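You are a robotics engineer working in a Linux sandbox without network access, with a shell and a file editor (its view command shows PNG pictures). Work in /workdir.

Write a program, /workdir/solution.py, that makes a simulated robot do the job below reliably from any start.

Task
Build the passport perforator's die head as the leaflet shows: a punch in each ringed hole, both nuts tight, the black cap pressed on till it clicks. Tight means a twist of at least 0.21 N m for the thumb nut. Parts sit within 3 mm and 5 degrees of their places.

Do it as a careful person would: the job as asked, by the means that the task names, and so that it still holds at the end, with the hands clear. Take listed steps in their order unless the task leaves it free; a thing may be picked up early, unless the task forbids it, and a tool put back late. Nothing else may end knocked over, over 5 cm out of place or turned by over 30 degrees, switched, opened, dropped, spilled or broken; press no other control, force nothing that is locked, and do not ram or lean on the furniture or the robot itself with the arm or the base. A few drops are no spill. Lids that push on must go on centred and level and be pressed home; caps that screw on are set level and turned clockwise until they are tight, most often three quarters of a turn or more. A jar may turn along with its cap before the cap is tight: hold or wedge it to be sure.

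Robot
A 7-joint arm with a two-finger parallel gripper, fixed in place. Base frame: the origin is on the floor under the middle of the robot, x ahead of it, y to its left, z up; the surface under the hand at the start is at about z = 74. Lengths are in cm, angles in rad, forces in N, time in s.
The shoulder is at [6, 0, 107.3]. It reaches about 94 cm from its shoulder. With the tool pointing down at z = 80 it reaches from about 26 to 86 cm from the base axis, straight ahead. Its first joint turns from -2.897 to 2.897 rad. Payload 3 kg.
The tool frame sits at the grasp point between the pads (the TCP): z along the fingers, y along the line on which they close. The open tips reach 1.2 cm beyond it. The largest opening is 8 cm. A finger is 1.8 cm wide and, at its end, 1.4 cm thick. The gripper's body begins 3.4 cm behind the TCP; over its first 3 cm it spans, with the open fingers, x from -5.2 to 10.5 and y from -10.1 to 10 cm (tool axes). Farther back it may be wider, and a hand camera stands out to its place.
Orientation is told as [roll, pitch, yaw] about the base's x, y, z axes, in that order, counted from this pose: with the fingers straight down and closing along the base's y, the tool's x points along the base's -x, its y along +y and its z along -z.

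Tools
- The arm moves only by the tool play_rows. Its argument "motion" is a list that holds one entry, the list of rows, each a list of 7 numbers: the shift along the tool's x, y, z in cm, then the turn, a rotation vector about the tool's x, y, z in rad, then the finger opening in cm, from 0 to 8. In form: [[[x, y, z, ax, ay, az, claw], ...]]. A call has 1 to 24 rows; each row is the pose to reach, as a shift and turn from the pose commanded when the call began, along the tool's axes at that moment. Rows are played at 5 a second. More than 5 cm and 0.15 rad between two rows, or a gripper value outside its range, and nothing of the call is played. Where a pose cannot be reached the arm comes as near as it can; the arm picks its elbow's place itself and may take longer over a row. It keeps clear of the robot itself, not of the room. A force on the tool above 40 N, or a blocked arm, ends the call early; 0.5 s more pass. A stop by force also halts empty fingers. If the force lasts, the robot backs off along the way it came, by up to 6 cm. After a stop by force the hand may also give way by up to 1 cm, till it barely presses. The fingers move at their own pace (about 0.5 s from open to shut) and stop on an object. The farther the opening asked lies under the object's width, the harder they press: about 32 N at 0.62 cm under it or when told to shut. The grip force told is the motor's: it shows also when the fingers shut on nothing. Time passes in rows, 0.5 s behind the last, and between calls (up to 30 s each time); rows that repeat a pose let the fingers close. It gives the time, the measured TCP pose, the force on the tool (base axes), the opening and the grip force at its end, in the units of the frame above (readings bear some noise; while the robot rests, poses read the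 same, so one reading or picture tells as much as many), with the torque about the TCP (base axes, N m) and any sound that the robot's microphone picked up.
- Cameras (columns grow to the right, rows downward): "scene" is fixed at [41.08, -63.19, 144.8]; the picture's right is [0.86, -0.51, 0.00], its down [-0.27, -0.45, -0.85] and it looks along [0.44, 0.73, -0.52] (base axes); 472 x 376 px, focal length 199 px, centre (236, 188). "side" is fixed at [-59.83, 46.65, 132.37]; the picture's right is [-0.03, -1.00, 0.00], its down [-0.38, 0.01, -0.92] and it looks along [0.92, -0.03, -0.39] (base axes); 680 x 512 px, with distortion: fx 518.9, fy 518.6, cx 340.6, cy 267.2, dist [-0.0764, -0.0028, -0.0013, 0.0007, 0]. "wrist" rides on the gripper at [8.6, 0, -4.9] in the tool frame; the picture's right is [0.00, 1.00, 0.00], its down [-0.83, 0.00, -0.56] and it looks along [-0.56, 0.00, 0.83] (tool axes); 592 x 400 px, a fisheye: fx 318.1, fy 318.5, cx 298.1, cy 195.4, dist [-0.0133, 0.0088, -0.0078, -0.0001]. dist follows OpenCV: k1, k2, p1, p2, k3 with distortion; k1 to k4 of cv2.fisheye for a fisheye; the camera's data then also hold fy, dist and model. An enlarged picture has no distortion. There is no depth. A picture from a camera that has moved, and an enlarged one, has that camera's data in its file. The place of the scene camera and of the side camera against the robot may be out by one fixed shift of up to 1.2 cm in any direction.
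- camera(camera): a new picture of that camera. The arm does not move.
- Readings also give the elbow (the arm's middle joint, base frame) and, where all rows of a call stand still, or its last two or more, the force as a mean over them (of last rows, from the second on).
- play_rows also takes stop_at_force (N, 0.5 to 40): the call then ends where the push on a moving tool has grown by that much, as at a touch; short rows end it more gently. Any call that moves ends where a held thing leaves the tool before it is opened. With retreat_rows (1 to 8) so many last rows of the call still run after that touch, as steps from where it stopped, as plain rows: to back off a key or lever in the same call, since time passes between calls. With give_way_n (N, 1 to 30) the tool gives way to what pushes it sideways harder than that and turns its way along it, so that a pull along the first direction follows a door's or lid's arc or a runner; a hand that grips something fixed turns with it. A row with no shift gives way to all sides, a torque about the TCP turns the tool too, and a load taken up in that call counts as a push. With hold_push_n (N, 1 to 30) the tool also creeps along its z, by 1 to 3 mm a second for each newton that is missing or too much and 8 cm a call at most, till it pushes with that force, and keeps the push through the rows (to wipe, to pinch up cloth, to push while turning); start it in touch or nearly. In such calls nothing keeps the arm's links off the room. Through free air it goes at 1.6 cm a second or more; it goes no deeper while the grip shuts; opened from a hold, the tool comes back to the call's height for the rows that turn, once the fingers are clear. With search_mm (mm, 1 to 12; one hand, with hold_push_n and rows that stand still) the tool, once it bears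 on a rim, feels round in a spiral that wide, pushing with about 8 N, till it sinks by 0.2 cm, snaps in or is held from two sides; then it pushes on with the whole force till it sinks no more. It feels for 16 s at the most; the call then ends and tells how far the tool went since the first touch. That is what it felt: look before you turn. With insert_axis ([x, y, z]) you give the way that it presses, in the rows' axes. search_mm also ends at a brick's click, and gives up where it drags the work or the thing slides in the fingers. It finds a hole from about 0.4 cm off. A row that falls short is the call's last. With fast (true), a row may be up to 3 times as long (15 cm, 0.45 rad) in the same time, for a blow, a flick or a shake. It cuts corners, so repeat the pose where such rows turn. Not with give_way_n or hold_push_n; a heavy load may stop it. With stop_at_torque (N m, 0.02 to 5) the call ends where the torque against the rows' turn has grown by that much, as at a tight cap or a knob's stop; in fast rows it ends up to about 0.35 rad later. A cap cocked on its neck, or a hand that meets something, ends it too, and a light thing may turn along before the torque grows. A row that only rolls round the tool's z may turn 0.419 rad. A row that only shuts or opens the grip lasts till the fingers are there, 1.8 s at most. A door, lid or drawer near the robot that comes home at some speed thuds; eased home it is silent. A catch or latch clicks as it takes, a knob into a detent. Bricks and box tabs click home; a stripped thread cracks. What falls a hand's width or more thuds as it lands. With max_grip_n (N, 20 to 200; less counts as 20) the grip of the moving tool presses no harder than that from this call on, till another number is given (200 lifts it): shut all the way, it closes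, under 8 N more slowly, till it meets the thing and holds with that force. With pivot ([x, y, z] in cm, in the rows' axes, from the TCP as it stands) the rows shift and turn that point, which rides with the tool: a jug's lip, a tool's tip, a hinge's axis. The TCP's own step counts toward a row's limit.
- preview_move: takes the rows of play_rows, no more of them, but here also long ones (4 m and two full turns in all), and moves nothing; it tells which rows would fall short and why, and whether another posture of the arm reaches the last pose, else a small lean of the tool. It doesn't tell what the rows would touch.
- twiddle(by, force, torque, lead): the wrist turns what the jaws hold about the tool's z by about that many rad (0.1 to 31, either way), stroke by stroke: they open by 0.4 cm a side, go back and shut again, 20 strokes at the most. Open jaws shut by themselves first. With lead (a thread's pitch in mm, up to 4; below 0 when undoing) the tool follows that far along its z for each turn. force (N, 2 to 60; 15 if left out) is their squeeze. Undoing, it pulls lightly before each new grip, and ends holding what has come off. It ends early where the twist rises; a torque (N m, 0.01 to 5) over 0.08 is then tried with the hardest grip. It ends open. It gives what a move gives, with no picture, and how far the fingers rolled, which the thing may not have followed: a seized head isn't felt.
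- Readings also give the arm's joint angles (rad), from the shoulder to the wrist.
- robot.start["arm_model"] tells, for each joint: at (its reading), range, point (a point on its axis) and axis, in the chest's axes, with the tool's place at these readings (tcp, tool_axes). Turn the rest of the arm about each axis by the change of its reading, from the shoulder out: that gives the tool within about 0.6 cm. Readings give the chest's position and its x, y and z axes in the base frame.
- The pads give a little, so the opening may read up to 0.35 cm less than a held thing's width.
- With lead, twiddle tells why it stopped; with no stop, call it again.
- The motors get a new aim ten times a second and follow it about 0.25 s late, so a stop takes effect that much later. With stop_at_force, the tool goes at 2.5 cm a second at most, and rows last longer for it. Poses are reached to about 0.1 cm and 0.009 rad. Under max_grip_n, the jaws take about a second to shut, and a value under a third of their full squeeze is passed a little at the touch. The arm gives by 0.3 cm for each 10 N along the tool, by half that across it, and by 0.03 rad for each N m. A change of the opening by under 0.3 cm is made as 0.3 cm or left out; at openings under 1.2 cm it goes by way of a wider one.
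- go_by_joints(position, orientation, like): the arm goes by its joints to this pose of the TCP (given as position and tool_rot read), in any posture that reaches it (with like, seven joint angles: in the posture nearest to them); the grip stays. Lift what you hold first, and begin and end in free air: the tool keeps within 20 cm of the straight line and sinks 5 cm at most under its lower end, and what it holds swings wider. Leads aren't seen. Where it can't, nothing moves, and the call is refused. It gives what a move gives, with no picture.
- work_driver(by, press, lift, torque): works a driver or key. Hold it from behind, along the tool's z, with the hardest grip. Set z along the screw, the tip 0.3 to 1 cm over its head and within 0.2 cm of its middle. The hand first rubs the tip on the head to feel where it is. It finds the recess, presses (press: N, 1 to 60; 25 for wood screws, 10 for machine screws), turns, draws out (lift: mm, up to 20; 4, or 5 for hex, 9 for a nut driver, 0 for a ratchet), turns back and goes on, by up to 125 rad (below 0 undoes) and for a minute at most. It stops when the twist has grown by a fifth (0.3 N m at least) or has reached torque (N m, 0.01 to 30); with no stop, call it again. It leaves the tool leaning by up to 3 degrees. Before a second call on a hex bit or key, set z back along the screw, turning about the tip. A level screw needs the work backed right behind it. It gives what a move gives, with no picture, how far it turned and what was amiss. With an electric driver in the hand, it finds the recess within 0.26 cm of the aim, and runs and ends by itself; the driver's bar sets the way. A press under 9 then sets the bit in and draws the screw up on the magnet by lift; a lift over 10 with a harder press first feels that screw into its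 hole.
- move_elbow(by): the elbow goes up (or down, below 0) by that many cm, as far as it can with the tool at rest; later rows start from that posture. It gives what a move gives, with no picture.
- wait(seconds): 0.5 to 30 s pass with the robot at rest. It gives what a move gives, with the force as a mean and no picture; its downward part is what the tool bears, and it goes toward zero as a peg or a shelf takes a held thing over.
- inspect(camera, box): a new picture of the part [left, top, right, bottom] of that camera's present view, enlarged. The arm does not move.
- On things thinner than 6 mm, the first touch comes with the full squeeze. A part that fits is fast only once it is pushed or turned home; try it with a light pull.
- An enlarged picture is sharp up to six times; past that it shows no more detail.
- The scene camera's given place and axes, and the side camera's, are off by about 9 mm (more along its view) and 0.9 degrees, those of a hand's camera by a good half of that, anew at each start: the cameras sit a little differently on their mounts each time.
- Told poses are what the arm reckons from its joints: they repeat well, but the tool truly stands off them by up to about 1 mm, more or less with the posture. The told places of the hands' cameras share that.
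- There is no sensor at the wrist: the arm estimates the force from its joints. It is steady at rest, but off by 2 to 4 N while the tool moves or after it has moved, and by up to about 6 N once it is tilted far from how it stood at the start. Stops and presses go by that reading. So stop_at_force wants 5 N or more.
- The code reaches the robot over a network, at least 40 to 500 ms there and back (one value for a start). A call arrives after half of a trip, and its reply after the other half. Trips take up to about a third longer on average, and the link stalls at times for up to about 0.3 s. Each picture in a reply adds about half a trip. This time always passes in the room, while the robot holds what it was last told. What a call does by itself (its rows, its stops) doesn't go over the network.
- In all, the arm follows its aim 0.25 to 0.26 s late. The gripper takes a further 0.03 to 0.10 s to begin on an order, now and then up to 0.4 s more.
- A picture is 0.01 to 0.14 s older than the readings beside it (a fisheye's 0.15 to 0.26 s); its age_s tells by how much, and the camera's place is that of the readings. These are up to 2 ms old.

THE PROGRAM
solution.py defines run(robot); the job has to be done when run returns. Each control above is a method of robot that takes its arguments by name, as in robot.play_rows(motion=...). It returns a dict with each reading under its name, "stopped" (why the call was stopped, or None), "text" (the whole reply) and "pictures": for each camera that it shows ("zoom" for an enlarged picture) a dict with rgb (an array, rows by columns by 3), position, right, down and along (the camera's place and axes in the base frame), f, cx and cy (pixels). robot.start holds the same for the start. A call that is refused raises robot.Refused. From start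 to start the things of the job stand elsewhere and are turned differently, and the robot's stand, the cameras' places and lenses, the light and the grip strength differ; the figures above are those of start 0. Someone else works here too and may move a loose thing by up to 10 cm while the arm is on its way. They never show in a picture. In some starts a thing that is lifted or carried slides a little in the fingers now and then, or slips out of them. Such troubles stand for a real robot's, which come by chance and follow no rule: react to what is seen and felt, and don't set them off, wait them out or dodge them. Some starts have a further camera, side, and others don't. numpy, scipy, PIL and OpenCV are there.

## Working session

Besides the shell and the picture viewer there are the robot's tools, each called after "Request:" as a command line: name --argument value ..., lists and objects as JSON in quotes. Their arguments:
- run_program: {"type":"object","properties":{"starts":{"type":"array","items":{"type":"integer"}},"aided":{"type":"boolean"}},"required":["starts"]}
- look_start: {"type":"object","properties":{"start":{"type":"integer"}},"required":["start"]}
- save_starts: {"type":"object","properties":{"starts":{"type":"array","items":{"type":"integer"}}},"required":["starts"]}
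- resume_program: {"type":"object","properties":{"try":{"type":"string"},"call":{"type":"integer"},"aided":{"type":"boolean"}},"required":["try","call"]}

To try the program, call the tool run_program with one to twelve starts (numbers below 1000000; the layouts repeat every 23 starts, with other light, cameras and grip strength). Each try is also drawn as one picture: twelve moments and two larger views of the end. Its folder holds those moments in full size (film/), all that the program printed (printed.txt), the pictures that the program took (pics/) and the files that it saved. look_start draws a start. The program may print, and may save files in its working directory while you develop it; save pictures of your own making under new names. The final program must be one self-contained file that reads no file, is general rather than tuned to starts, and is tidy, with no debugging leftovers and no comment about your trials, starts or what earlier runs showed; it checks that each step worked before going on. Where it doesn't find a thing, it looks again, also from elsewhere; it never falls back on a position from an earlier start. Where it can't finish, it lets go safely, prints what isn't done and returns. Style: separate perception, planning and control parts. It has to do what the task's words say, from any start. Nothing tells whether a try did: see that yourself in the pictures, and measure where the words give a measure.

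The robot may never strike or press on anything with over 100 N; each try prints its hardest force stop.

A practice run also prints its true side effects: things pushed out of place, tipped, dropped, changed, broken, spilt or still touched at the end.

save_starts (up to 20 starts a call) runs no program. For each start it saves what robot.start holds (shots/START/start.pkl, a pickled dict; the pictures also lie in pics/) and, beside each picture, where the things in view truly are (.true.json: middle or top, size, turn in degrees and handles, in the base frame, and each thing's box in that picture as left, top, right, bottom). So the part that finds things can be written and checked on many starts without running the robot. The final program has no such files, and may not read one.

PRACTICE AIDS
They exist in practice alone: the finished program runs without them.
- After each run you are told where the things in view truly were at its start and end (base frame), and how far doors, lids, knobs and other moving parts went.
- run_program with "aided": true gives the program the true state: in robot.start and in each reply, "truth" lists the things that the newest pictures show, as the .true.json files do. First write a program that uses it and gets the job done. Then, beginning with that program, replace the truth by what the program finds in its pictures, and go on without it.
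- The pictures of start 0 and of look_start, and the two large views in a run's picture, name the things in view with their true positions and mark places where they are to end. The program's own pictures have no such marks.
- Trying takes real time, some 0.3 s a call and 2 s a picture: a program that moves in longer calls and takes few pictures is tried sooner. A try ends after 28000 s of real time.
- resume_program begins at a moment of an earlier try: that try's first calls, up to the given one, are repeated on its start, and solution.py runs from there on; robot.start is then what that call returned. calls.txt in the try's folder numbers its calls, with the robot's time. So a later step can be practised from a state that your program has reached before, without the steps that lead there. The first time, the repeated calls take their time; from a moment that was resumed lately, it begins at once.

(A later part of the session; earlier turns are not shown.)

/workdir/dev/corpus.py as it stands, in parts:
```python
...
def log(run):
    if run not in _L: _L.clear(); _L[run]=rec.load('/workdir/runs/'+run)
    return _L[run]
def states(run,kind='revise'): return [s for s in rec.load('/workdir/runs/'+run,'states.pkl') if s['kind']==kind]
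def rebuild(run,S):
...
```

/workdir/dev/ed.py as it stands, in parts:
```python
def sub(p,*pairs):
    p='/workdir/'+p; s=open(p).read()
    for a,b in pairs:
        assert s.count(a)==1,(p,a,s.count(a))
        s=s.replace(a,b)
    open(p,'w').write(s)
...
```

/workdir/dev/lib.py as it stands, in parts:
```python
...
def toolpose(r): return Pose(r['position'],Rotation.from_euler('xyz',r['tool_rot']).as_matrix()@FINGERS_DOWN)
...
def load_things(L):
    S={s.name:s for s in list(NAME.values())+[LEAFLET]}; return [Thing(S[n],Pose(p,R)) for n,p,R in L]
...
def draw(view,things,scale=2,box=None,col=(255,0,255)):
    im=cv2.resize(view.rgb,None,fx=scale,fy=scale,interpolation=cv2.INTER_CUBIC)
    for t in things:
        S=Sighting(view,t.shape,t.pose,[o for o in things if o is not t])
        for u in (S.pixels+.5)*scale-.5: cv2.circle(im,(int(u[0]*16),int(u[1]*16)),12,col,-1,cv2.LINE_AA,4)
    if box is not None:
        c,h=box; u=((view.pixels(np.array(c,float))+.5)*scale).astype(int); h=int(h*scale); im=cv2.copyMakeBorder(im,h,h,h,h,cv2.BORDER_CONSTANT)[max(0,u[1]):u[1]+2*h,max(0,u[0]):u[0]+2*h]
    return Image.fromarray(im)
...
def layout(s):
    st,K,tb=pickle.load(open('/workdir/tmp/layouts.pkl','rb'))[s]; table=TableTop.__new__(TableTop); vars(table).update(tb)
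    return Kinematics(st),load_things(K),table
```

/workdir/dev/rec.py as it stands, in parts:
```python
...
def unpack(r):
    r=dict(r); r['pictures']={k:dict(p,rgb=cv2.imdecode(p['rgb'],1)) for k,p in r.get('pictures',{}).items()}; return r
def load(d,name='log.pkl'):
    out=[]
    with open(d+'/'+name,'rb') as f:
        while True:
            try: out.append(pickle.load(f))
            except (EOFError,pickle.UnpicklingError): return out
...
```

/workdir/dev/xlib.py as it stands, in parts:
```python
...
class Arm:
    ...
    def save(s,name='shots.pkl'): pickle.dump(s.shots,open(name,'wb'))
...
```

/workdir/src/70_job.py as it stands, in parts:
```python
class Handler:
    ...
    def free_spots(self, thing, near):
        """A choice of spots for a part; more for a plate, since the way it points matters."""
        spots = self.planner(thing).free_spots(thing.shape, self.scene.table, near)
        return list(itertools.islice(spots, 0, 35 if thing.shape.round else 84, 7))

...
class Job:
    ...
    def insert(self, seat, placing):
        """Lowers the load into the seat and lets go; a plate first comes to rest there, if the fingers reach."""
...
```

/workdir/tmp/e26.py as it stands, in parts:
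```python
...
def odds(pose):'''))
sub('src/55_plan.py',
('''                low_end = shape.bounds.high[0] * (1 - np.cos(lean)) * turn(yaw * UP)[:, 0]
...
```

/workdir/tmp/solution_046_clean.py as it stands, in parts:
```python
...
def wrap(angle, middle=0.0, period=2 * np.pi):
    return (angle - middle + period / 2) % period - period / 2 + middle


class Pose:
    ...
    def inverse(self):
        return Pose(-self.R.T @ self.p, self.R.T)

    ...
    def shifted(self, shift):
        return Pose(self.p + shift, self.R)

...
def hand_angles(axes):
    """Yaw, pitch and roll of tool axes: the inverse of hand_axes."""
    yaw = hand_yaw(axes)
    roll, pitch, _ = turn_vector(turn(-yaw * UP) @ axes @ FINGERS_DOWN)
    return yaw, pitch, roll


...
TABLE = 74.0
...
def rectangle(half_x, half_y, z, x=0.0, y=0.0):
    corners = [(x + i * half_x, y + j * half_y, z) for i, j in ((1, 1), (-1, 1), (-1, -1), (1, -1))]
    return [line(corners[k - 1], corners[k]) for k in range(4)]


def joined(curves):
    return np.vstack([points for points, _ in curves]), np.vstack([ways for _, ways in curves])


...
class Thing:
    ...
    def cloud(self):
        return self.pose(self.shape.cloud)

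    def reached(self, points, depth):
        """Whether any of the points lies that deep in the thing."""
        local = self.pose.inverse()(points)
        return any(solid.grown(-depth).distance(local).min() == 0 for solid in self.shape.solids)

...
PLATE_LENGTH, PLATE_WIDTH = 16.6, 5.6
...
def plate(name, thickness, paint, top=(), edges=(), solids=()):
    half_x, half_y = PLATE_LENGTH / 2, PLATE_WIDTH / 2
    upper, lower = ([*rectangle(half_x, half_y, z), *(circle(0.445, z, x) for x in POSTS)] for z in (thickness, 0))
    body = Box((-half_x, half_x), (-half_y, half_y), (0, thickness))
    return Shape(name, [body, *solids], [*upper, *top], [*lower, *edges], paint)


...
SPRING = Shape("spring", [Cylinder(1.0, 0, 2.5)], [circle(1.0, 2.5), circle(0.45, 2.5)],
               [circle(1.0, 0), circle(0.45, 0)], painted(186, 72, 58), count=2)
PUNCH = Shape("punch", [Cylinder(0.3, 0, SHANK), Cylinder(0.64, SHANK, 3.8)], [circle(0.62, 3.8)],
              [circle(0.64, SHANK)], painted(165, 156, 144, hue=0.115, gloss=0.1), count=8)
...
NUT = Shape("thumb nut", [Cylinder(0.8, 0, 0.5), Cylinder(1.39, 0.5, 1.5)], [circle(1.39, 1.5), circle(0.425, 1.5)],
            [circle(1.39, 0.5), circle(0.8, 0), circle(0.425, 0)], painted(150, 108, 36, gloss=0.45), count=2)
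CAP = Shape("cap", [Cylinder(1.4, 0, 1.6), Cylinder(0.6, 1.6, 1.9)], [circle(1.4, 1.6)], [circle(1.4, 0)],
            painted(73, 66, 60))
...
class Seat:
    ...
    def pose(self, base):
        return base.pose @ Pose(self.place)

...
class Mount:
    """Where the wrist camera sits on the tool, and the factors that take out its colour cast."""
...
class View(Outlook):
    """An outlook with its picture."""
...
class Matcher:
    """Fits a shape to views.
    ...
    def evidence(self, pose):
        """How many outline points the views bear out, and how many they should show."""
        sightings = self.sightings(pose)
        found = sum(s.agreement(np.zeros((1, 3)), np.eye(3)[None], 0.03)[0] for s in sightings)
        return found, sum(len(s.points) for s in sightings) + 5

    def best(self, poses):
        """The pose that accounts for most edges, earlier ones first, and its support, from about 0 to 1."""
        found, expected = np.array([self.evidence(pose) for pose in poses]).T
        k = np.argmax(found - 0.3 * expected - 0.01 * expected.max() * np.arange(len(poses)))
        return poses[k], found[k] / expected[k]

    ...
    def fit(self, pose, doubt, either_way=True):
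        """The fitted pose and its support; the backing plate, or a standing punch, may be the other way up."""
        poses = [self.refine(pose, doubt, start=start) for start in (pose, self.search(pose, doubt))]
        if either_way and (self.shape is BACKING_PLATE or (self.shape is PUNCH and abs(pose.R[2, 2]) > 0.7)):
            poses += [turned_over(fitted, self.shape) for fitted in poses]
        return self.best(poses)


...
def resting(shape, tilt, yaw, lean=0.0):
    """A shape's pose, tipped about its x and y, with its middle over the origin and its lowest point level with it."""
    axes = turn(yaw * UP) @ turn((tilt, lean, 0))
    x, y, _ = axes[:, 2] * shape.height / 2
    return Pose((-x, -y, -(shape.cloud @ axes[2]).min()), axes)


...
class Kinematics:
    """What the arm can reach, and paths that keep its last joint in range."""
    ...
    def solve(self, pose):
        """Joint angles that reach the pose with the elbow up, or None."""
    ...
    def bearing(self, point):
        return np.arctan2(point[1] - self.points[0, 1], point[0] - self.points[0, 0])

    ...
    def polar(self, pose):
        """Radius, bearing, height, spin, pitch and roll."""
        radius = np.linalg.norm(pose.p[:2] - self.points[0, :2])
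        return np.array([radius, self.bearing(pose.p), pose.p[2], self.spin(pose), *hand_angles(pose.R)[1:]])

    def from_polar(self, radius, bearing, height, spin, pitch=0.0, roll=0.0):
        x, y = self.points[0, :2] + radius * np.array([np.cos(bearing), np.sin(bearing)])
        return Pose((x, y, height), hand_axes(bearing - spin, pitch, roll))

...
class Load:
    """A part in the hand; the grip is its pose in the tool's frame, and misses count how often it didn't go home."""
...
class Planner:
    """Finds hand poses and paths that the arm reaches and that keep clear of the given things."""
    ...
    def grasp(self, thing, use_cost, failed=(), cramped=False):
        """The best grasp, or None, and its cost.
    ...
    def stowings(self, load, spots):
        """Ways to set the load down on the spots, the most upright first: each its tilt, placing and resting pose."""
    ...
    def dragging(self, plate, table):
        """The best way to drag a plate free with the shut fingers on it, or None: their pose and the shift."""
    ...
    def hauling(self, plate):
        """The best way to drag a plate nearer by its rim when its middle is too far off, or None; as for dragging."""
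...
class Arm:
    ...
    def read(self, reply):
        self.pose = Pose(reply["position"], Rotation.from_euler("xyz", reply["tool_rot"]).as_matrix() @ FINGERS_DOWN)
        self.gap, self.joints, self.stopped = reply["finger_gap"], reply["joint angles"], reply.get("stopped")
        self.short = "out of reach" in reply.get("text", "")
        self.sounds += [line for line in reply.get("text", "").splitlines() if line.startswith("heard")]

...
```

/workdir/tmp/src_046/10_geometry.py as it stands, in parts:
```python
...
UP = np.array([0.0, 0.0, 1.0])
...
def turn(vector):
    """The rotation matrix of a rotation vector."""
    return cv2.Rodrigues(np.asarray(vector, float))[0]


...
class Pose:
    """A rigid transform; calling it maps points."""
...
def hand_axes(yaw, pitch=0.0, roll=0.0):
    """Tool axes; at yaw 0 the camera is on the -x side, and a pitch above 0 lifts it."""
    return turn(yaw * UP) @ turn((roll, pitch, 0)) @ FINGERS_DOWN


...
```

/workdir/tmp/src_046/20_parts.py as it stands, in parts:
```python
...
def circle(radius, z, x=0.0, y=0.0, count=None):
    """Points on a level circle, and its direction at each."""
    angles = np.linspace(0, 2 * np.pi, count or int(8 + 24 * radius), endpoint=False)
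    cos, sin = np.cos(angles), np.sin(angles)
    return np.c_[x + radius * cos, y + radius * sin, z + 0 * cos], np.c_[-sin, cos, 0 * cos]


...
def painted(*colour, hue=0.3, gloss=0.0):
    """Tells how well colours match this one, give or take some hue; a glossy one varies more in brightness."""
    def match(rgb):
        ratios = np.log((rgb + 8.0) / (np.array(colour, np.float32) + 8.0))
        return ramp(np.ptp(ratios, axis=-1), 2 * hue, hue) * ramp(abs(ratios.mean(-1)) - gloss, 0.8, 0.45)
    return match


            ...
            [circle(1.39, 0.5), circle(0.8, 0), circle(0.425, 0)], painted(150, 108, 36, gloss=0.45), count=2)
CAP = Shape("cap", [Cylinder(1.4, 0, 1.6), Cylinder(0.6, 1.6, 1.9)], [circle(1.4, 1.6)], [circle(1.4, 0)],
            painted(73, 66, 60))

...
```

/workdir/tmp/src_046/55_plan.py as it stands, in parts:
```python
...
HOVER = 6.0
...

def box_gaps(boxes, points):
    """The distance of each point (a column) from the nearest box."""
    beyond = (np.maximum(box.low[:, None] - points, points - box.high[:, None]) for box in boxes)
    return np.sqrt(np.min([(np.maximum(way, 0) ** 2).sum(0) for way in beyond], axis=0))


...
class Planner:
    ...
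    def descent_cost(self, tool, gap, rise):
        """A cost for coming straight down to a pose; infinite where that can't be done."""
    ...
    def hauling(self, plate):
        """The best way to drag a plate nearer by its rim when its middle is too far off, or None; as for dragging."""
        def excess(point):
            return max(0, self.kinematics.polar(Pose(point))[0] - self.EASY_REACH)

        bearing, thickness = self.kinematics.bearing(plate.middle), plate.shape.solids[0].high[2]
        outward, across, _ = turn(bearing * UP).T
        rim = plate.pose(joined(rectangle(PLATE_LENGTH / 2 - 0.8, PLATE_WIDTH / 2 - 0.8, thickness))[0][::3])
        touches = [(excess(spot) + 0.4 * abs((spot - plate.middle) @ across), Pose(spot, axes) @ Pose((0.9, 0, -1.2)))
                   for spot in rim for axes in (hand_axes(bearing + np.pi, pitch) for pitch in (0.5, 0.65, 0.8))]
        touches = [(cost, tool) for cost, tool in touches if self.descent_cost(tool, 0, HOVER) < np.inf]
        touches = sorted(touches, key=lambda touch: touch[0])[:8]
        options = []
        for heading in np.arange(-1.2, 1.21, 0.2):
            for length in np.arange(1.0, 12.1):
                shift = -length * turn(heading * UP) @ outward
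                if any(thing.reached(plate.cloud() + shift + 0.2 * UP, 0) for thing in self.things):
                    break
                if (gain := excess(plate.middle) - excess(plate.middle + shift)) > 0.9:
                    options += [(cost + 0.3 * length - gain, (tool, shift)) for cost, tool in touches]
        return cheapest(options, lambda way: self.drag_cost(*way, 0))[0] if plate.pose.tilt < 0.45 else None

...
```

```bash
cd /workdir && export OMP_NUM_THREADS=1 OPENBLAS_NUM_THREADS=1 && tail -n1 tmp/m1_a.txt; pgrep -f m1.py; cat > tmp/m2.py <<'E'
"tries to free the Monte Carlo's stuck cases: m2.py plates|small [part]"
import sys; sys.path.insert(0,'/workdir/dev')
from corpus import *
def cases():
    for f in sorted(glob.glob('/workdir/tmp/mc_*.pkl')):
        with open(f,'rb') as h:
            try:
                while True: yield pickle.load(h)
            except EOFError: pass
C=list(cases())
run='046_start87'; S=[s for s in rec.load('/workdir/runs/'+run,'states.pkl') if s['n']>=295][0]; p=next(t for t in S['things'] if t[0]=='backing plate'); C.append((18,[t for t in S['things'] if t is not p],p))
part=int(sys.argv[2]) if len(sys.argv)>2 else None; ok=tot=0
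for i,(s,O,t) in enumerate(C):
    th=load_things([t])[0]
    if th.shape.round!=(sys.argv[1]=='small') or part is not None and i%2!=part: continue
    k,_,table=layout(s); O=load_things(O); here=k.from_polar(60,k.bearing(th.pose.p),104,-3,.4); P=Planner(k,O,here); o='%d:%d %s r%.0f'%(i,s,th.shape.name[:5],k.polar(th.pose)[0]); t0=time.time(); tot+=1
    for it in range(4):
        w=(not th.shape.round and P.dragging(th,table)) or P.hauling(th)
        if not w: o+=' NO WAY'; break
        th.pose=th.pose.shifted(w[1]); o+=' >%.0f r%.0f'%(np.linalg.norm(w[1]),k.polar(th.pose)[0])
        if P.grasp(th,lambda L:0)[0]: o+=' ok'; ok+=1; break
    print(o,'%.0fs'%(time.time()-t0),end=' | ',flush=True)
print('\n',ok,'of',tot)
E
timeout 500 python tmp/m2.py plates 0 > tmp/a.txt & timeout 500 python tmp/m2.py plates 1; wait; cat tmp/a.txt
```

```text
11 | 69 | 15s | cap r95 L8 | cap r95 L7 | cap r92 L5
1:0 backi r90 >8 r86 ok 5s | 3:0 backi r93 NO WAY 4s | 5:0 backi r91 >3 r88 ok 6s | 15:9 die p r92 >11 r82 ok 3s | 17:9 die p r85 >4 r81 ok 3s | 19:9 die p r93 >12 r83 ok 3s | 27:12 backi r94 >12 r82 ok 5s | 29:13 backi r92 >7 r85 ok 5s | 33:14 backi r90 >4 r87 ok 5s | 35:14 backi r91 >5 r87 ok 4s | 37:16 backi r90 >12 r84 ok 4s | 39:19 backi r92 NO WAY 3s | 41:19 backi r91 >2 r89 ok 5s | 
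 11 of 13
2:0 backi r91 >4 r88 ok 5s | 4:0 backi r90 >12 r80 ok 4s | 6:0 backi r91 >12 r83 ok 5s | 10:5 punch r87 >5 r82 ok 5s | 16:9 die p r90 >11 r80 ok 4s | 18:9 die p r92 >12 r83 ok 3s | 26:12 backi r89 >4 r86 ok 6s | 28:12 backi r91 >11 r82 ok 6s | 30:13 backi r91 >6 r85 ok 5s | 34:14 backi r90 >6 r87 ok 3s | 36:14 backi r89 NO WAY 2s | 38:18 backi r90 >10 r84 ok 3s | 40:19 backi r91 >2 r89 ok 5s | 46:18 backi r89 NO WAY 3s | 
 12 of 14
```

```bash
cd /workdir && export OMP_NUM_THREADS=1 OPENBLAS_NUM_THREADS=1 && grep -n "def hand_axes" -A8 src/10_geometry.py && python - <<'E'
import sys; sys.path.insert(0,'dev')
from ed import *
sub('src/55_plan.py',("""        touches = [(excess(spot) + 0.4 * abs((spot - plate.middle) @ across), Pose(spot, axes) @ Pose((0.9, 0, -1.2)))
                   for spot in rim for axes in (hand_axes(bearing + np.pi, pitch) for pitch in (0.5, 0.65, 0.8))]
        touches = [(cost, tool) for cost, tool in touches if self.descent_cost(tool, 0, HOVER) < np.inf]
        touches = sorted(touches, key=lambda touch: touch[0])[:8]
        options = []
        for heading in np.arange(-1.2, 1.21, 0.2):
""","""        touches = sorted(((excess(spot) + 0.4 * abs((spot - plate.middle) @ across) + 2 * abs(spin),
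                           touching(spot, hand_axes(bearing + np.pi, pitch) @ turn(spin * UP)))
                          for spot in rim for pitch in (0.3, 0.5, 0.65, 0.8) for spin in np.arange(-1.6, 1.7, 0.4)),
                         key=lambda touch: touch[0])
        touches = list(itertools.islice((way for way in touches if self.descent_cost(way[1], 0, HOVER) < np.inf), 12))
        options = []
        for heading in np.arange(-1.2, 1.21, 0.2):
"""),("""def box_gaps(boxes, points):""",'''def touching(spot, axes):
    """The pose in which the shut fingers touch a spot with the lowest part of their tips."""
    return Pose(spot, axes) @ Pose((*np.clip(8 * axes[2, :2], -1, 1) * (0.9, 1.4), -1.2))


def box_gaps(boxes, points):'''))
E
timeout 500 python tmp/m2.py plates 0 > tmp/a.txt & timeout 500 python tmp/m2.py plates 1; wait; cat tmp/a.txt
```

```text
98:def hand_axes(yaw, pitch=0.0, roll=0.0):
99-    """Tool axes; at yaw 0 the camera is on the -x side, and a pitch above 0 lifts it."""
100-    return turn(yaw * UP) @ turn((roll, pitch, 0)) @ FINGERS_DOWN
101-
102-
103-def hand_yaw(axes):
104-    return np.arctan2(-axes[1, 0] - axes[0, 1], axes[1, 1] - axes[0, 0])
105-
106-
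1:0 backi r90 >8 r86 ok 5s | 3:0 backi r93 NO WAY 4s | 5:0 backi r91 >3 r88 ok 6s | 15:9 die p r92 >11 r82 ok 3s | 17:9 die p r85 >4 r81 ok 3s | 19:9 die p r93 >12 r83 ok 3s | 27:12 backi r94 >12 r82 ok 6s | 29:13 backi r92 >7 r85 ok 5s | 33:14 backi r90 >6 r86 ok 4s | 35:14 backi r91 >5 r87 ok 4s | 37:16 backi r90 >12 r84 ok 4s | 39:19 backi r92 NO WAY 4s | 41:19 backi r91 >2 r89 ok 5s | 
 11 of 13
2:0 backi r91 >3 r88 ok 6s | 4:0 backi r90 >12 r80 ok 4s | 6:0 backi r91 >12 r83 ok 5s | 10:5 punch r87 >5 r82 ok 5s | 16:9 die p r90 >11 r80 ok 4s | 18:9 die p r92 >12 r83 ok 3s | 26:12 backi r89 >4 r86 ok 6s | 28:12 backi r91 >11 r82 ok 6s | 30:13 backi r91 >6 r85 ok 5s | 34:14 backi r90 >6 r87 ok 3s | 36:14 backi r89 >3 r87 ok 3s | 38:18 backi r90 >10 r84 ok 3s | 40:19 backi r91 >2 r89 ok 5s | 46:18 backi r89 >4 r85 ok 4s | 
 14 of 14
```

```bash
cd /workdir && export OMP_NUM_THREADS=1 OPENBLAS_NUM_THREADS=1 && cat > tmp/m3.py <<'E'
import sys; sys.path.insert(0,'/workdir/dev')
from corpus import *
exec(open('/workdir/tmp/m2.py').read().split('run=')[0].split('from corpus import *')[1])
for i,(s,O,t) in enumerate(C):
    p=load_things([t])[0]
    if not(p.shape.round or i in(3,39)): continue
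    k,_,table=layout(s); O=load_things(O); b=k.bearing(p.middle); P=Planner(k,O,k.from_polar(60,b,104,-3,.4)); outward=turn(b*UP)[:,0]
    if p.shape.round:
        top={CAP:(1.6,1.15),NUT:(1.5,1.15),SPRING:(2.5,.75),PUNCH:(3.8,.35)}[p.shape]; spots=[p.pose.p+top[0]*UP-top[1]*turn(a*UP)@outward for a in(-.6,0,.6)]
    else: spots=p.pose(joined(rectangle(PLATE_LENGTH/2-.8,PLATE_WIDTH/2-.8,.6))[0][::3])
    tt=[touching(sp,hand_axes(b+np.pi,pi)@turn(sn*UP)) for sp in spots for pi in(.3,.4,.5,.6,.7,.8,.9,1.) for sn in np.arange(-1.6,1.7,.4)]
    print(i,p.shape.name[:5],'r%.1f'%k.polar(Pose(p.middle))[0],'reach',sum(k.solve(t) is not None for t in tt),'ok',sum(P.descent_cost(t,0,HOVER)<99 for t in tt),end=' | ')
    if not p.shape.round:
        print('yaw',wrap(p.pose.yaw-b),end=' ')
        for h in np.arange(-1.6,1.61,.4):
            for l in np.arange(1,12.1):
                sh=-l*turn(h*UP)@outward; hit=[t.shape.name for t in P.things if t.reached(p.cloud()+sh+.2*UP,0)]
                if hit: break
            print('%.1f:%d%s'%(h,l,hit[:1]),end=' ')
        print()
E
timeout 500 python tmp/m3.py
```

```text
0 punch r90.7 reach 0 ok 0 | 3 backi r93.3 reach 0 ok 0 | yaw 1.7888859183900756 -1.6:12[] -1.2:12[] -0.8:12[] -0.4:8['plate rest'] -0.0:6['plate rest'] 0.4:6['plate rest'] 0.8:7['plate rest'] 1.2:12[] 1.6:12[] 
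7 punch r89.3 reach 105 ok 0 | 8 sprin r90.4 reach 12 ok 0 | 9 sprin r90.8 reach 0 ok 0 | 11 sprin r89.3 reach 105 ok 3 | 12 sprin r86.9 reach 160 ok 0 | 13 punch r92.6 reach 0 ok 0 | 14 punch r91.4 reach 0 ok 0 | 20 punch r89.4 reach 105 ok 4 | 21 punch r89.5 reach 99 ok 14 | 22 punch r89.9 reach 81 ok 0 | 23 cap r94.7 reach 0 ok 0 | 24 cap r94.6 reach 0 ok 0 | 25 cap r92.1 reach 0 ok 0 | 31 punch r87.7 reach 142 ok 0 | 32 punch r90.2 reach 55 ok 0 | 39 backi r92.0 reach 0 ok 0 | yaw 1.5651399777404755 -1.6:12[] -1.2:12[] -0.8:12[] -0.4:8['plate rest'] -0.0:4['plate rest'] 0.4:4['plate rest'] 0.8:5['plate rest'] 1.2:10['plate rest'] 1.6:12[] 
42 cap r88.8 reach 126 ok 4 | 43 cap r90.6 reach 2 ok 0 | 44 cap r91.3 reach 0 ok 0 | 45 punch r93.9 reach 0 ok 0 | 
```

```bash
cd /workdir && export OMP_NUM_THREADS=1 OPENBLAS_NUM_THREADS=1 && cat tmp/v4.py | cut -c1-260; cat > tmp/p12.py <<'E'
"cap loop 046_82"
import sys; sys.path.insert(0,'/workdir/dev')
from corpus import *
run='046_start82'; S=[s for s in states(run) if s['n']>=414][0]; sc,V,T,m=rebuild(run,S); k=Kinematics(log(run)[0][2]); aim=Pose(*S['aim'])
F=[f for f in rec.load('/workdir/runs/'+run,'fits.pkl') if f['n']==437 and f['caller']=='track_load']; last=[r for n,kw,r,t in log(run)[:437] if 'position' in r][-1]; tool=toolpose(last)
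th=Thing(CAP,resting(CAP,np.pi,0).shifted((38.11,33.46,TABLE))); P=Planner(k,[t for t in sc.things if t.shape is not CAP],aim)
spots=list(itertools.islice(P.free_spots(CAP,sc.table,th.middle),0,35,7))
for name,pose in [('prior',F[0]['prior'])]+[('fit %.2f'%f['rating'],f['pose']) for f in F]:
    g=tool.inverse()@Pose(*pose); L=Load(th,g,2.8); t0=time.time(); W=list(itertools.islice(P.stowings(L,spots),12))
    print(name,g.p,g.R[:,2],[('%.2f'%w[0],'%.2f'%w[1].drop,np.round(hand_angles((w[1].goal@g.inverse()).R)[1:],2)) for w in W[:3]],'%.0fs'%(time.time()-t0))
E
timeout 500 python tmp/p12.py
```

```text
"regrasp sequences for parts that rest the wrong way"
import sys; sys.path.insert(0,'/workdir/dev')
from lib import *
class Tab:
    def __init__(s,K): s.h=ConvexHull(np.vstack([t.cloud()[:,:2] for t in K])).equations
    def inset(s,p): return -(p[:,:2]@s.h[:,:2].T+s.h[:,2]).max()
for s in map(int,sys.argv[1:]):
    st,V,T,m,K=scene(s); k=Kinematics(st); fixed=[]; here=k.from_polar(60,k.bearing(K[0].pose.p),104,-3,.4); tab=Tab(K); rng=np.random.default_rng(s)
    for i,seat in enumerate(SEATS):
        base=next(t for t in K if t.shape is seat.base); th=[t for t in K if t.shape is seat.shape and t not in fixed][0]
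        if i in (2,9,14,15):
            P=Planner(k,[t for t in K if t is not th],here); spots=list(itertools.islice(P.free_spots(th.shape,tab,base.pose.p),0,40,8))
            seat_cost=lambda L:P.placing(L,alike(seat.pose(base),seat.shape,12),seat.entry,seat.drop)[1]
            for tilt in RESTING_TILTS[th.shape]:
                t0=time.time(); th.pose=spots[-1]@resting(th.shape,tilt,rng.uniform(0,7)); seq=[]
                for n in range(5):
                    g,c=P.grasp(th,seat_cost)
                    if g: seq.append('seat p%.2f'%hand_angles(g.tool.R)[1]); break
                    g,c=P.grasp(th,lambda L:next((3*r for r,*_ in P.stowings(L,spots[:1])),np.inf),(),True)
                    if not g: seq.append('NOGRASP'); break
                    L=Load(th,g.tool.inverse()@th.pose,g.width); ways=list(itertools.islice(P.stowings(L,spots),12))
                    w=next((w for w in ways if P.grasp(Thing(th.shape,w[2]),seat_cost)[0]),ways[0]); th.pose=w[2]; seq.append('r%d p%.2f -> %.2f/%.2f'%(g.rough,hand_angles(g.tool.R)[1],w[0],w[2].tilt))
                print(s,th.shape.name,'%.2f'%tilt,seq,'%.0fs'%(time.time()-t0),flush=True)
        th.pose=seat.pose(base); fixed.append(th)
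prior [-0.333  0.    -0.199] [ 0.34 -0.    0.94] [('1.79', '0.60', array([1., 0.])), ('1.79', '0.60', array([1., 0.])), ('1.79', '0.60', array([1., 0.]))] 0s
fit 0.47 [-0.413 -0.008 -0.032] [0.405 0.    0.915] [('1.79', '0.00', array([0.93, 0.  ])), ('1.79', '0.00', array([0.93, 0.  ])), ('1.79', '0.60', array([0.93, 0.  ]))] 1s
fit 0.49 [-0.416 -0.013 -0.032] [0.406 0.001 0.914] [('1.79', '0.00', array([0.93, 0.  ])), ('1.79', '0.00', array([0.93, 0.  ])), ('1.79', '0.60', array([0.93, 0.  ]))] 1s
fit 0.55 [ 0.316 -0.005 -0.716] [0.187 0.001 0.982] [('3.14', '0.30', array([-0.19, -0.  ])), ('3.14', '0.30', array([-0.19, -0.  ])), ('3.14', '0.30', array([-0.19, -0.  ]))] 0s
```

```bash
cd /workdir && export OMP_NUM_THREADS=1 OPENBLAS_NUM_THREADS=1 && cat > tmp/v9.py <<'E'
import sys; sys.path.insert(0,'/workdir/dev')
from corpus import *
run='046_start82'; L=log(run); m=Mount(toolpose(L[0][2]),rec.unpack(L[1][2])['pictures']['wrist']); FF=rec.load('/workdir/runs/'+run,'fits.pkl'); ims=[]
def vw(f,c):
    m.pose=Pose(*f['mount'][:2]); m.balance=f['mount'][2]; last=[r for n,kw,r,t in L[:c] if 'position' in r][-1]; return View(list(rec.unpack(L[c][2])['pictures'].values())[0],toolpose(last),last['finger_gap'],m)
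F=[f for f in FF if f['n']==437]; v=vw(F[0],437); c=Pose(*F[0]['prior'])(UP)
ims=[draw(v,[],4,(c,45))]+[draw(v,[Thing(CAP,Pose(*p))],4,(c,45)) for p in (F[0]['pose'],F[2]['pose'])]
f=[f for f in FF if f['n']==431 and f['shape']=='cap'][0]; v=vw(f,f['views'][-1]); c=Pose(*f['pose'])(UP)
ims.append(draw(v,[Thing(CAP,Pose(*f['pose']))],1,(c,180)))
W=Image.new('RGB',(360*4,360)); [W.paste(i.resize((360,360)),(360*k,0)) for k,i in enumerate(ims)]; W.save('/workdir/tmp/a.png')
E
timeout 300 python tmp/v9.py; cat src/35_fit.py; sed -n 1,150p src/20_parts.py | grep -n "class Shape" -A62
```

```text
def edge_field(rgb):
    """For each pixel, how clearly an edge runs there: the doubled angle's cosine and sine."""
    smooth = cv2.GaussianBlur(rgb.astype(np.float32), (0, 0), 0.7)
    dx, dy = (cv2.Sobel(smooth, -1, *order, scale=1 / 8) for order in ((1, 0), (0, 1)))
    total = np.ones((1, 3), np.float32)
    xx, yy, xy = (cv2.transform(product, total) for product in (dx * dx, dy * dy, dx * dy))
    level = 2 * cv2.GaussianBlur(xx + yy, (0, 0), 2.0) + 12.0
    return cv2.merge([(xx - yy) / level, 2 * xy / level])


def sample(image, pixels, method=cv2.INTER_LINEAR):
    """The image's values at a table of pixels."""
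    return cv2.remap(image, pixels.astype(np.float32), None, method)


class Sighting:
    """A thing's edges as one view would show them, less what the hand and other things hide."""

    def __init__(self, view, shape, pose, others):
        self.view, self.shape, self.pose = view, shape, pose
        self.others = [other for other in others if other.pose.distance(pose) < other.shape.radius + shape.radius + 12]
        eye = view.camera.p
        points, ways = shape.outline(pose.inverse()(eye))
        world = pose(points)
        seen = self.shows(world)
        self.share = seen.mean()
        self.points = points[seen]
        self.pixels = view.pixels(world[seen])
        self.along = unit(view.pixels(pose(self.points + 0.01 * ways[seen])) - self.pixels)
        self.across = np.c_[-self.along[:, 1], self.along[:, 0]]
        self.scale = view.lens.focal[0] / np.linalg.norm(pose(UP * shape.height / 2) - eye)

    def shows(self, points):
        hidden = [other.hides(points, self.view.camera.p) for other in self.others]
        return self.view.shows(points) & ~np.any(hidden, axis=0)

    def colours(self, points):
        """The picture's colours at those of the points that show."""
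        columns, rows = np.rint(self.view.pixels(points[self.shows(points)])).astype(int).T
        return self.view.rgb[rows, columns] * self.view.mount.balance

    def agreement(self, shifts, turns, blur):
        """For each nudge of the pose, the summed edge response; edges are smeared by blur (cm)."""
        back = self.view.camera.inverse()
        arms = (self.points @ self.pose.R.T) @ (back.R @ turns).transpose(0, 2, 1)
        pixels = self.view.lens.pixels(arms + back(self.pose.p + shifts)[:, None])
        low = np.clip(self.pixels.min(0) - 4 * blur * self.scale - 12, 0, None).astype(int)
        high = (self.pixels.max(0) + 4 * blur * self.scale + 12).astype(int)
        shrink = max(1, int(blur * self.scale / 1.5))
        crop = self.view.rgb[low[1]:high[1], low[0]:high[0]]
        crop = cv2.resize(crop, None, fx=1 / shrink, fy=1 / shrink, interpolation=cv2.INTER_AREA)
        smear = max(0.5, blur * self.scale / shrink)
        field = cv2.GaussianBlur(edge_field(crop), (0, 0), smear) * np.hypot(1, smear / 0.9)
        found = sample(field, (pixels - low + 0.5) / shrink - 0.5)
        x, y = self.across.T
        return np.minimum(found[..., 0] * (x * x - y * y) + found[..., 1] * (2 * x * y), 1).sum(1)

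    def nearest_edges(self, reach):
        """For each point, whether the picture has an edge within reach (cm), and its pixel."""
        span = max(2.5, reach * self.scale)
        steps = np.arange(-np.ceil(span) - 3, np.ceil(span) + 3.1, 0.5)
        across = self.pixels[:, None] + steps[:, None] * self.across[:, None]
        profile = sum(sample(self.view.rgb, across + k * self.along[:, None], cv2.INTER_CUBIC).astype(np.float32)
                      for k in (-1.5, -0.5, 0.5, 1.5)) / 4
        slope = np.linalg.norm(gaussian_filter1d(profile, 1.9, axis=1, order=1), axis=2) * 2
        before, here, after = slope[:, :-2], slope[:, 1:-1], slope[:, 2:]
        peaks = (here >= before) & (here > after) & (here > 2)
        merit = peaks * np.sqrt(here) * np.exp(-1.4 * (steps[1:-1] / span) ** 2)
        best = np.arange(len(merit)), merit.argmax(1)
        bend = np.minimum(before[best] - 2 * here[best] + after[best], -1e-6)
        offsets = steps[1:-1][best[1]] + 0.25 * (before[best] - after[best]) / bend
        return merit[best] > 0, self.pixels + offsets[:, None] * self.across

    def equations(self, reach):
        """A row for each edge found: how its miss grows with nudges of the thing and the mount, and the miss."""
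        found, edges = self.nearest_edges(reach)
        camera = self.view.camera
        local = camera.inverse()(self.pose(self.points))
        moved = np.array([self.view.lens.pixels(local + 1e-3 * axis) for axis in np.eye(3)])
        pull = ((moved - self.pixels) * self.across).sum(2).T / 1e-3
        push = pull @ camera.R.T
        misses = ((self.pixels - edges) * self.across).sum(1)
        rows = np.c_[push, np.cross(self.points @ self.pose.R.T, push), -pull, np.cross(pull, local), misses]
        return rows[found] / (0.3 + 0.25 * reach * self.scale)


def robust_step(slopes, misses, start):
    """The step that shrinks most misses and keeps start + step small."""
    step = np.zeros(len(start))
    for _ in range(4):
        weights = 0.25 / (1 + (misses + slopes @ step) ** 2)
        weighted = slopes.T * weights
        step = -np.linalg.solve(weighted @ slopes + np.eye(len(start)), weighted @ misses + start)
    return step


class Matcher:
    """Fits a shape to views.

    A doubt is six spreads: shifts and turns along the given axes, about a pivot that lies by
    the given offset from the thing's origin.
    """

    def __init__(self, shape, views, others=(), axes=np.eye(3), pivot=np.zeros(3)):
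        self.shape, self.views, self.others = shape, views, others
        self.axes = np.kron(np.eye(2), axes)
        self.axes[:3, 3:] = np.cross(pivot, axes.T).T

    def sightings(self, pose):
        """The best few sightings of the shape in a pose."""
        middle, radius = pose(UP * self.shape.height / 2), self.shape.radius
        near = [view for view in self.views
                if view.lens.covers(view.pixels(middle), -radius * view.lens.focal[0] / view.camera.distance(pose))]
        found = [Sighting(view, self.shape, pose, self.others) for view in near]
        found = sorted((s for s in found if len(s.points) > 7), key=lambda s: -s.scale * s.share)
        return found[:7]

    def evidence(self, pose):
        """How many outline points the views bear out, and how many they should show."""
        sightings = self.sightings(pose)
        found = sum(s.agreement(np.zeros((1, 3)), np.eye(3)[None], 0.03)[0] for s in sightings)
        return found, sum(len(s.points) for s in sightings) + 5

    def best(self, poses):
        """The pose that accounts for most edges, earlier ones first, and its support, from about 0 to 1."""
        found, expected = np.array([self.evidence(pose) for pose in poses]).T
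        k = np.argmax(found - 0.3 * expected - 0.01 * expected.max() * np.arange(len(poses)))
        return poses[k], found[k] / expected[k]

    def paint(self, pose):
        """How much of the thing's body shows in its colour."""
        colours = np.vstack([np.zeros((0, 3))] + [s.colours(pose(self.shape.core)) for s in self.sightings(pose)])
        return self.shape.paint(colours).sum() / (len(colours) + 5) if self.shape.paint else 1.0

    def search(self, pose, doubt, tries=400):
        """The best pose within a few doubts: rounds of ever closer random nudges."""
        random = np.random.default_rng(0)
        doubt = np.array(doubt, float)
        lever = max(self.shape.radius, self.shape.height / 2)
        size = max(doubt[:3].max(), lever * doubt[3:].max() / 2)
        best, share = np.zeros((1, 6)), 1.0
        while share * size > 0.05:
            centre = pose.nudged(self.axes @ best[0])
            sightings = self.sightings(centre)
            scattered = best[np.arange(tries) % len(best)] + random.normal(size=(tries, 6)) * doubt * share
            nudges = np.clip(np.vstack([best, scattered]), -3 * doubt, 3 * doubt)
            relative = (nudges - best[0]) @ self.axes.T
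            turns = Rotation.from_rotvec(relative[:, 3:]).as_matrix()
            blur = 0.45 * share * size + 0.03
            score = sum((s.agreement(relative[:, :3], turns, blur) for s in sightings), np.zeros(len(nudges)))
            best = nudges[np.argsort(-score, kind="stable")[:12]]
            share *= 0.62
        return pose.nudged(self.axes @ best[0])

    def equations(self, pose, reach):
        return np.vstack([np.zeros((0, 13))] + [s.equations(reach) for s in self.sightings(pose)])

    def refine(self, pose, doubt, reaches=(0.15, 0.08, 0.04), start=None):
        """The pose that lays the outline on the nearest edges; the doubt counts from the given pose."""
        basis = self.axes * np.array(doubt, float)
        nudge = np.zeros(6)
        if start is not None:
            nudge = np.linalg.pinv(basis) @ np.r_[start.p - pose.p, turn_vector(start.R @ pose.R.T)]
        for reach in reaches:
            rows = self.equations(pose.nudged(basis @ nudge), reach)
            nudge += robust_step(rows[:, :6] @ basis, rows[:, 12], nudge)
        return pose.nudged(basis @ nudge)

    def fit(self, pose, doubt, either_way=True):
        """The fitted pose and its support; the backing plate, or a standing punch, may be the other way up."""
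        poses = [self.refine(pose, doubt, start=start) for start in (pose, self.search(pose, doubt))]
        if either_way and (self.shape is BACKING_PLATE or (self.shape is PUNCH and abs(pose.R[2, 2]) > 0.7)):
            poses += [turned_over(fitted, self.shape) for fitted in poses]
        return self.best(poses)
105:class Shape:
106-    """A kind of thing, with its origin in the middle of its underside.
107-
108-    `top` are the edges that show from above, `edges` the further ones; `paint` tells how well
109-    colours suit it, as a number from 0 to 1.
110-    """
111-
112-    def __init__(self, name, solids, top=(), edges=(), paint=None, spacing=0.4, count=1):
113-        self.name, self.solids, self.paint, self.count = name, solids, paint, count
114-        self.top, self.edges = list(top), list(top) + list(edges)
115-        self.cloud = np.vstack([solid.surface(spacing) for solid in solids])
116-        self.core = np.vstack([solid.grown(-0.14).surface(spacing) for solid in solids])
117-        self.bounds = Box(*np.c_[self.cloud.min(0), self.cloud.max(0)])
118-        self.height = self.bounds.high[2]
119-        self.radius = np.linalg.norm(self.cloud[:, :2], axis=1).max()
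120-        self.round = all(isinstance(solid, Cylinder) for solid in solids)
121-
122-    def blocks(self, points, eye, margin):
123-        return np.any([solid.blocks(points, eye - points, margin) for solid in self.solids], axis=0)
124-
125-    def outline(self, eye):
126-        """The edge points that show from an eye, and the edges' directions."""
127-        points, ways = joined(self.edges + [curve for solid in self.solids for curve in solid.silhouette(eye)])
128-        seen = ~self.blocks(points, eye, -0.012)
129-        return points[seen], ways[seen]
130-
131-
132-@dataclass(eq=False)
133-class Thing:
134-    shape: Shape
135-    pose: Pose
136-
137-    @property
138-    def middle(self):
139-        return self.pose(UP * self.shape.height / 2)
140-
141-    def cloud(self):
142-        return self.pose(self.shape.cloud)
143-
144-    def reached(self, points, depth):
145-        """Whether any of the points lies that deep in the thing."""
146-        local = self.pose.inverse()(points)
147-        return any(solid.grown(-depth).distance(local).min() == 0 for solid in self.shape.solids)
148-
149-    def hides(self, points, eye, margin=-0.012):
150-        back = self.pose.inverse()
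```

View /workdir/tmp/a.png

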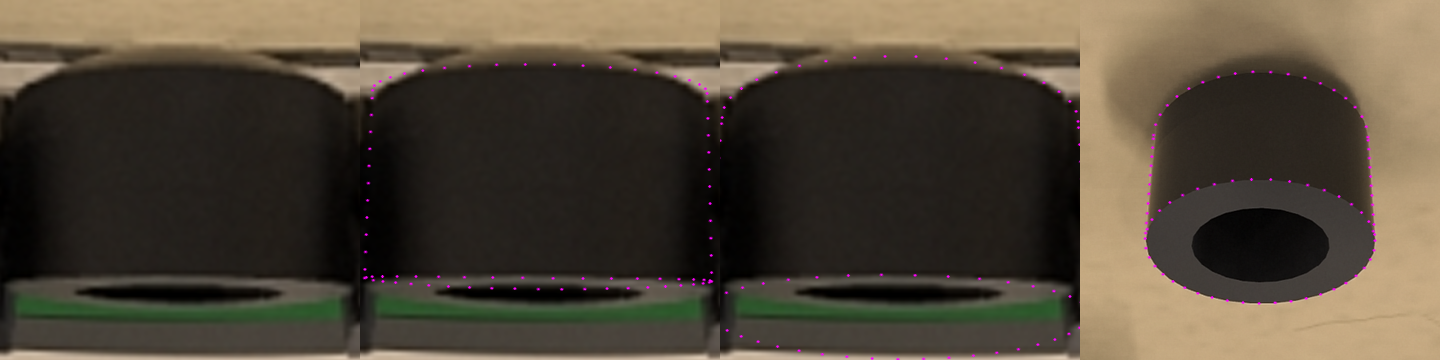

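```bash
cd /workdir && export OMP_NUM_THREADS=1 OPENBLAS_NUM_THREADS=1 && cat > tmp/f7.py <<'E'
"re-runs the recorded track_load of tilted or upside-down caps: f7.py prefix..."
import sys; sys.path.insert(0,'/workdir/dev')
from corpus import *
for pre in sys.argv[1:]:
  for d in sorted(glob.glob('/workdir/runs/'+pre+'*')):
    run=d.split('/')[-1]
    try: F=[f for f in rec.load(d,'fits.pkl') if f['shape']=='cap' and f['caller']=='track_load']
    except Exception: continue
    if len(F)<=3: continue
    L=log(run); m=Mount(toolpose(L[0][2]),rec.unpack(L[1][2])['pictures']['wrist']); out=[]
    for n in sorted({f['n'] for f in F}):
        G=[f for f in F if f['n']==n][:3]; f=G[0]; m.pose=Pose(*f['mount'][:2]); m.balance=f['mount'][2]; V=[]
        for c in f['views']:
            last=[r for n_,kw,r,t in L[:c] if 'position' in r][-1]; V.append(View(list(rec.unpack(L[c][2])['pictures'].values())[0],toolpose(last),last['finger_gap'],m))
        M=Matcher(CAP,V,load_things(f['others'])); M.axes=f['axes']; fits=[M.fit(Pose(*g['prior']),g['doubt']) for g in G]; p,r=M.best([p for p,_ in fits]); tool=toolpose(last)
        out.append('%d:%.2f d%s'%(n,r,(tool.R.T@(p(UP)-Pose(*G[1]['prior'])(UP))).round(1)[[0,2]]))
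    print(run,*out,flush=True)
E
timeout 250 python tmp/f7.py 039 040 041 042 043 046 | sed 's/  */ /g' | cut -c1-400; python - <<'E'
import sys; sys.path.insert(0,'dev')
from ed import *
sub('src/20_parts.py',("""[circle(1.4, 1.6)], [circle(1.4, 0)],
            painted(73, 66, 60))""","""[circle(1.4, 1.6)],
            [circle(1.4, 0), circle(0.84, 0)], painted(73, 66, 60))"""))
E
echo; timeout 250 python tmp/f7.py 039 040 041 042 043 046 | sed 's/  */ /g' | cut -c1-400
```

```text
046_start82 424:0.59 d[ 0.5 -0.5] 437:0.55 d[ 0.5 -0.5] 450:0.50 d[ 0.4 -0.4] 463:0.51 d[ 0.4 -0.4] 477:0.53 d[ 0.4 -0.5] 490:0.55 d[ 0.5 -0.5] 503:0.54 d[ 0.5 -0.5] 516:0.47 d[-0.2 0.1] 538:0.83 d[-0.5 0.2]

046_start82 424:0.59 d[ 0.5 -0.7] 437:0.66 d[ 0.5 -0.7] 450:0.60 d[-0. -0.5] 463:0.59 d[-0. 0.1] 477:0.62 d[ 0.5 -0.7] 490:0.64 d[ 0.5 -0.7] 503:0.64 d[ 0.2 -0.6] 516:0.64 d[ 0.4 -0.7] 538:0.83 d[-0.5 0.2]
```

```bash
cd /workdir && export OMP_NUM_THREADS=1 OPENBLAS_NUM_THREADS=1 && cat > tmp/v9.py <<'E'
import sys; sys.path.insert(0,'/workdir/dev')
from corpus import *
run='046_start82'; L=log(run); m=Mount(toolpose(L[0][2]),rec.unpack(L[1][2])['pictures']['wrist']); FF=rec.load('/workdir/runs/'+run,'fits.pkl'); ims=[]
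def vw(f,c):
    m.pose=Pose(*f['mount'][:2]); m.balance=f['mount'][2]; last=[r for n,kw,r,t in L[:c] if 'position' in r][-1]; return View(list(rec.unpack(L[c][2])['pictures'].values())[0],toolpose(last),last['finger_gap'],m),toolpose(last)
for n in (437,477):
    F=[f for f in FF if f['n']==n][:3]; v,tool=vw(F[0],n); c=Pose(*F[0]['prior'])(UP); M=Matcher(CAP,[v],load_things(F[0]['others'])); M.axes=F[0]['axes']
    for f in F:
        p,r=M.fit(Pose(*f['prior']),f['doubt']); g=tool.inverse()@p; print(n,'%.2f'%r,np.round(M.evidence(p)),g(UP),g.R[:,2]); ims.append(draw(v,[Thing(CAP,p)],4,(c,56)))
W=Image.new('RGB',(400*3,800)); [W.paste(i.resize((400,400)),(400*(k%3),400*(k//3))) for k,i in enumerate(ims)]; W.save('/workdir/tmp/a.png')
E
timeout 300 python tmp/v9.py
```

```text
437 0.53 [ 61. 114.] [-0.018 -0.009  0.89 ] [0.403 0.001 0.915]
437 0.53 [ 61. 114.] [-0.033 -0.012  0.902] [ 0.401 -0.     0.916]
437 0.66 [ 78. 118.] [ 0.514 -0.003  0.004] [0.382 0.005 0.924]
477 0.55 [ 63. 115.] [-0.02   0.011  0.861] [0.408 0.002 0.913]
477 0.60 [ 61. 103.] [-0.068 -0.028  0.894] [0.403 0.001 0.915]
477 0.62 [ 73. 118.] [0.432 0.007 0.056] [ 0.384 -0.002  0.923]
```

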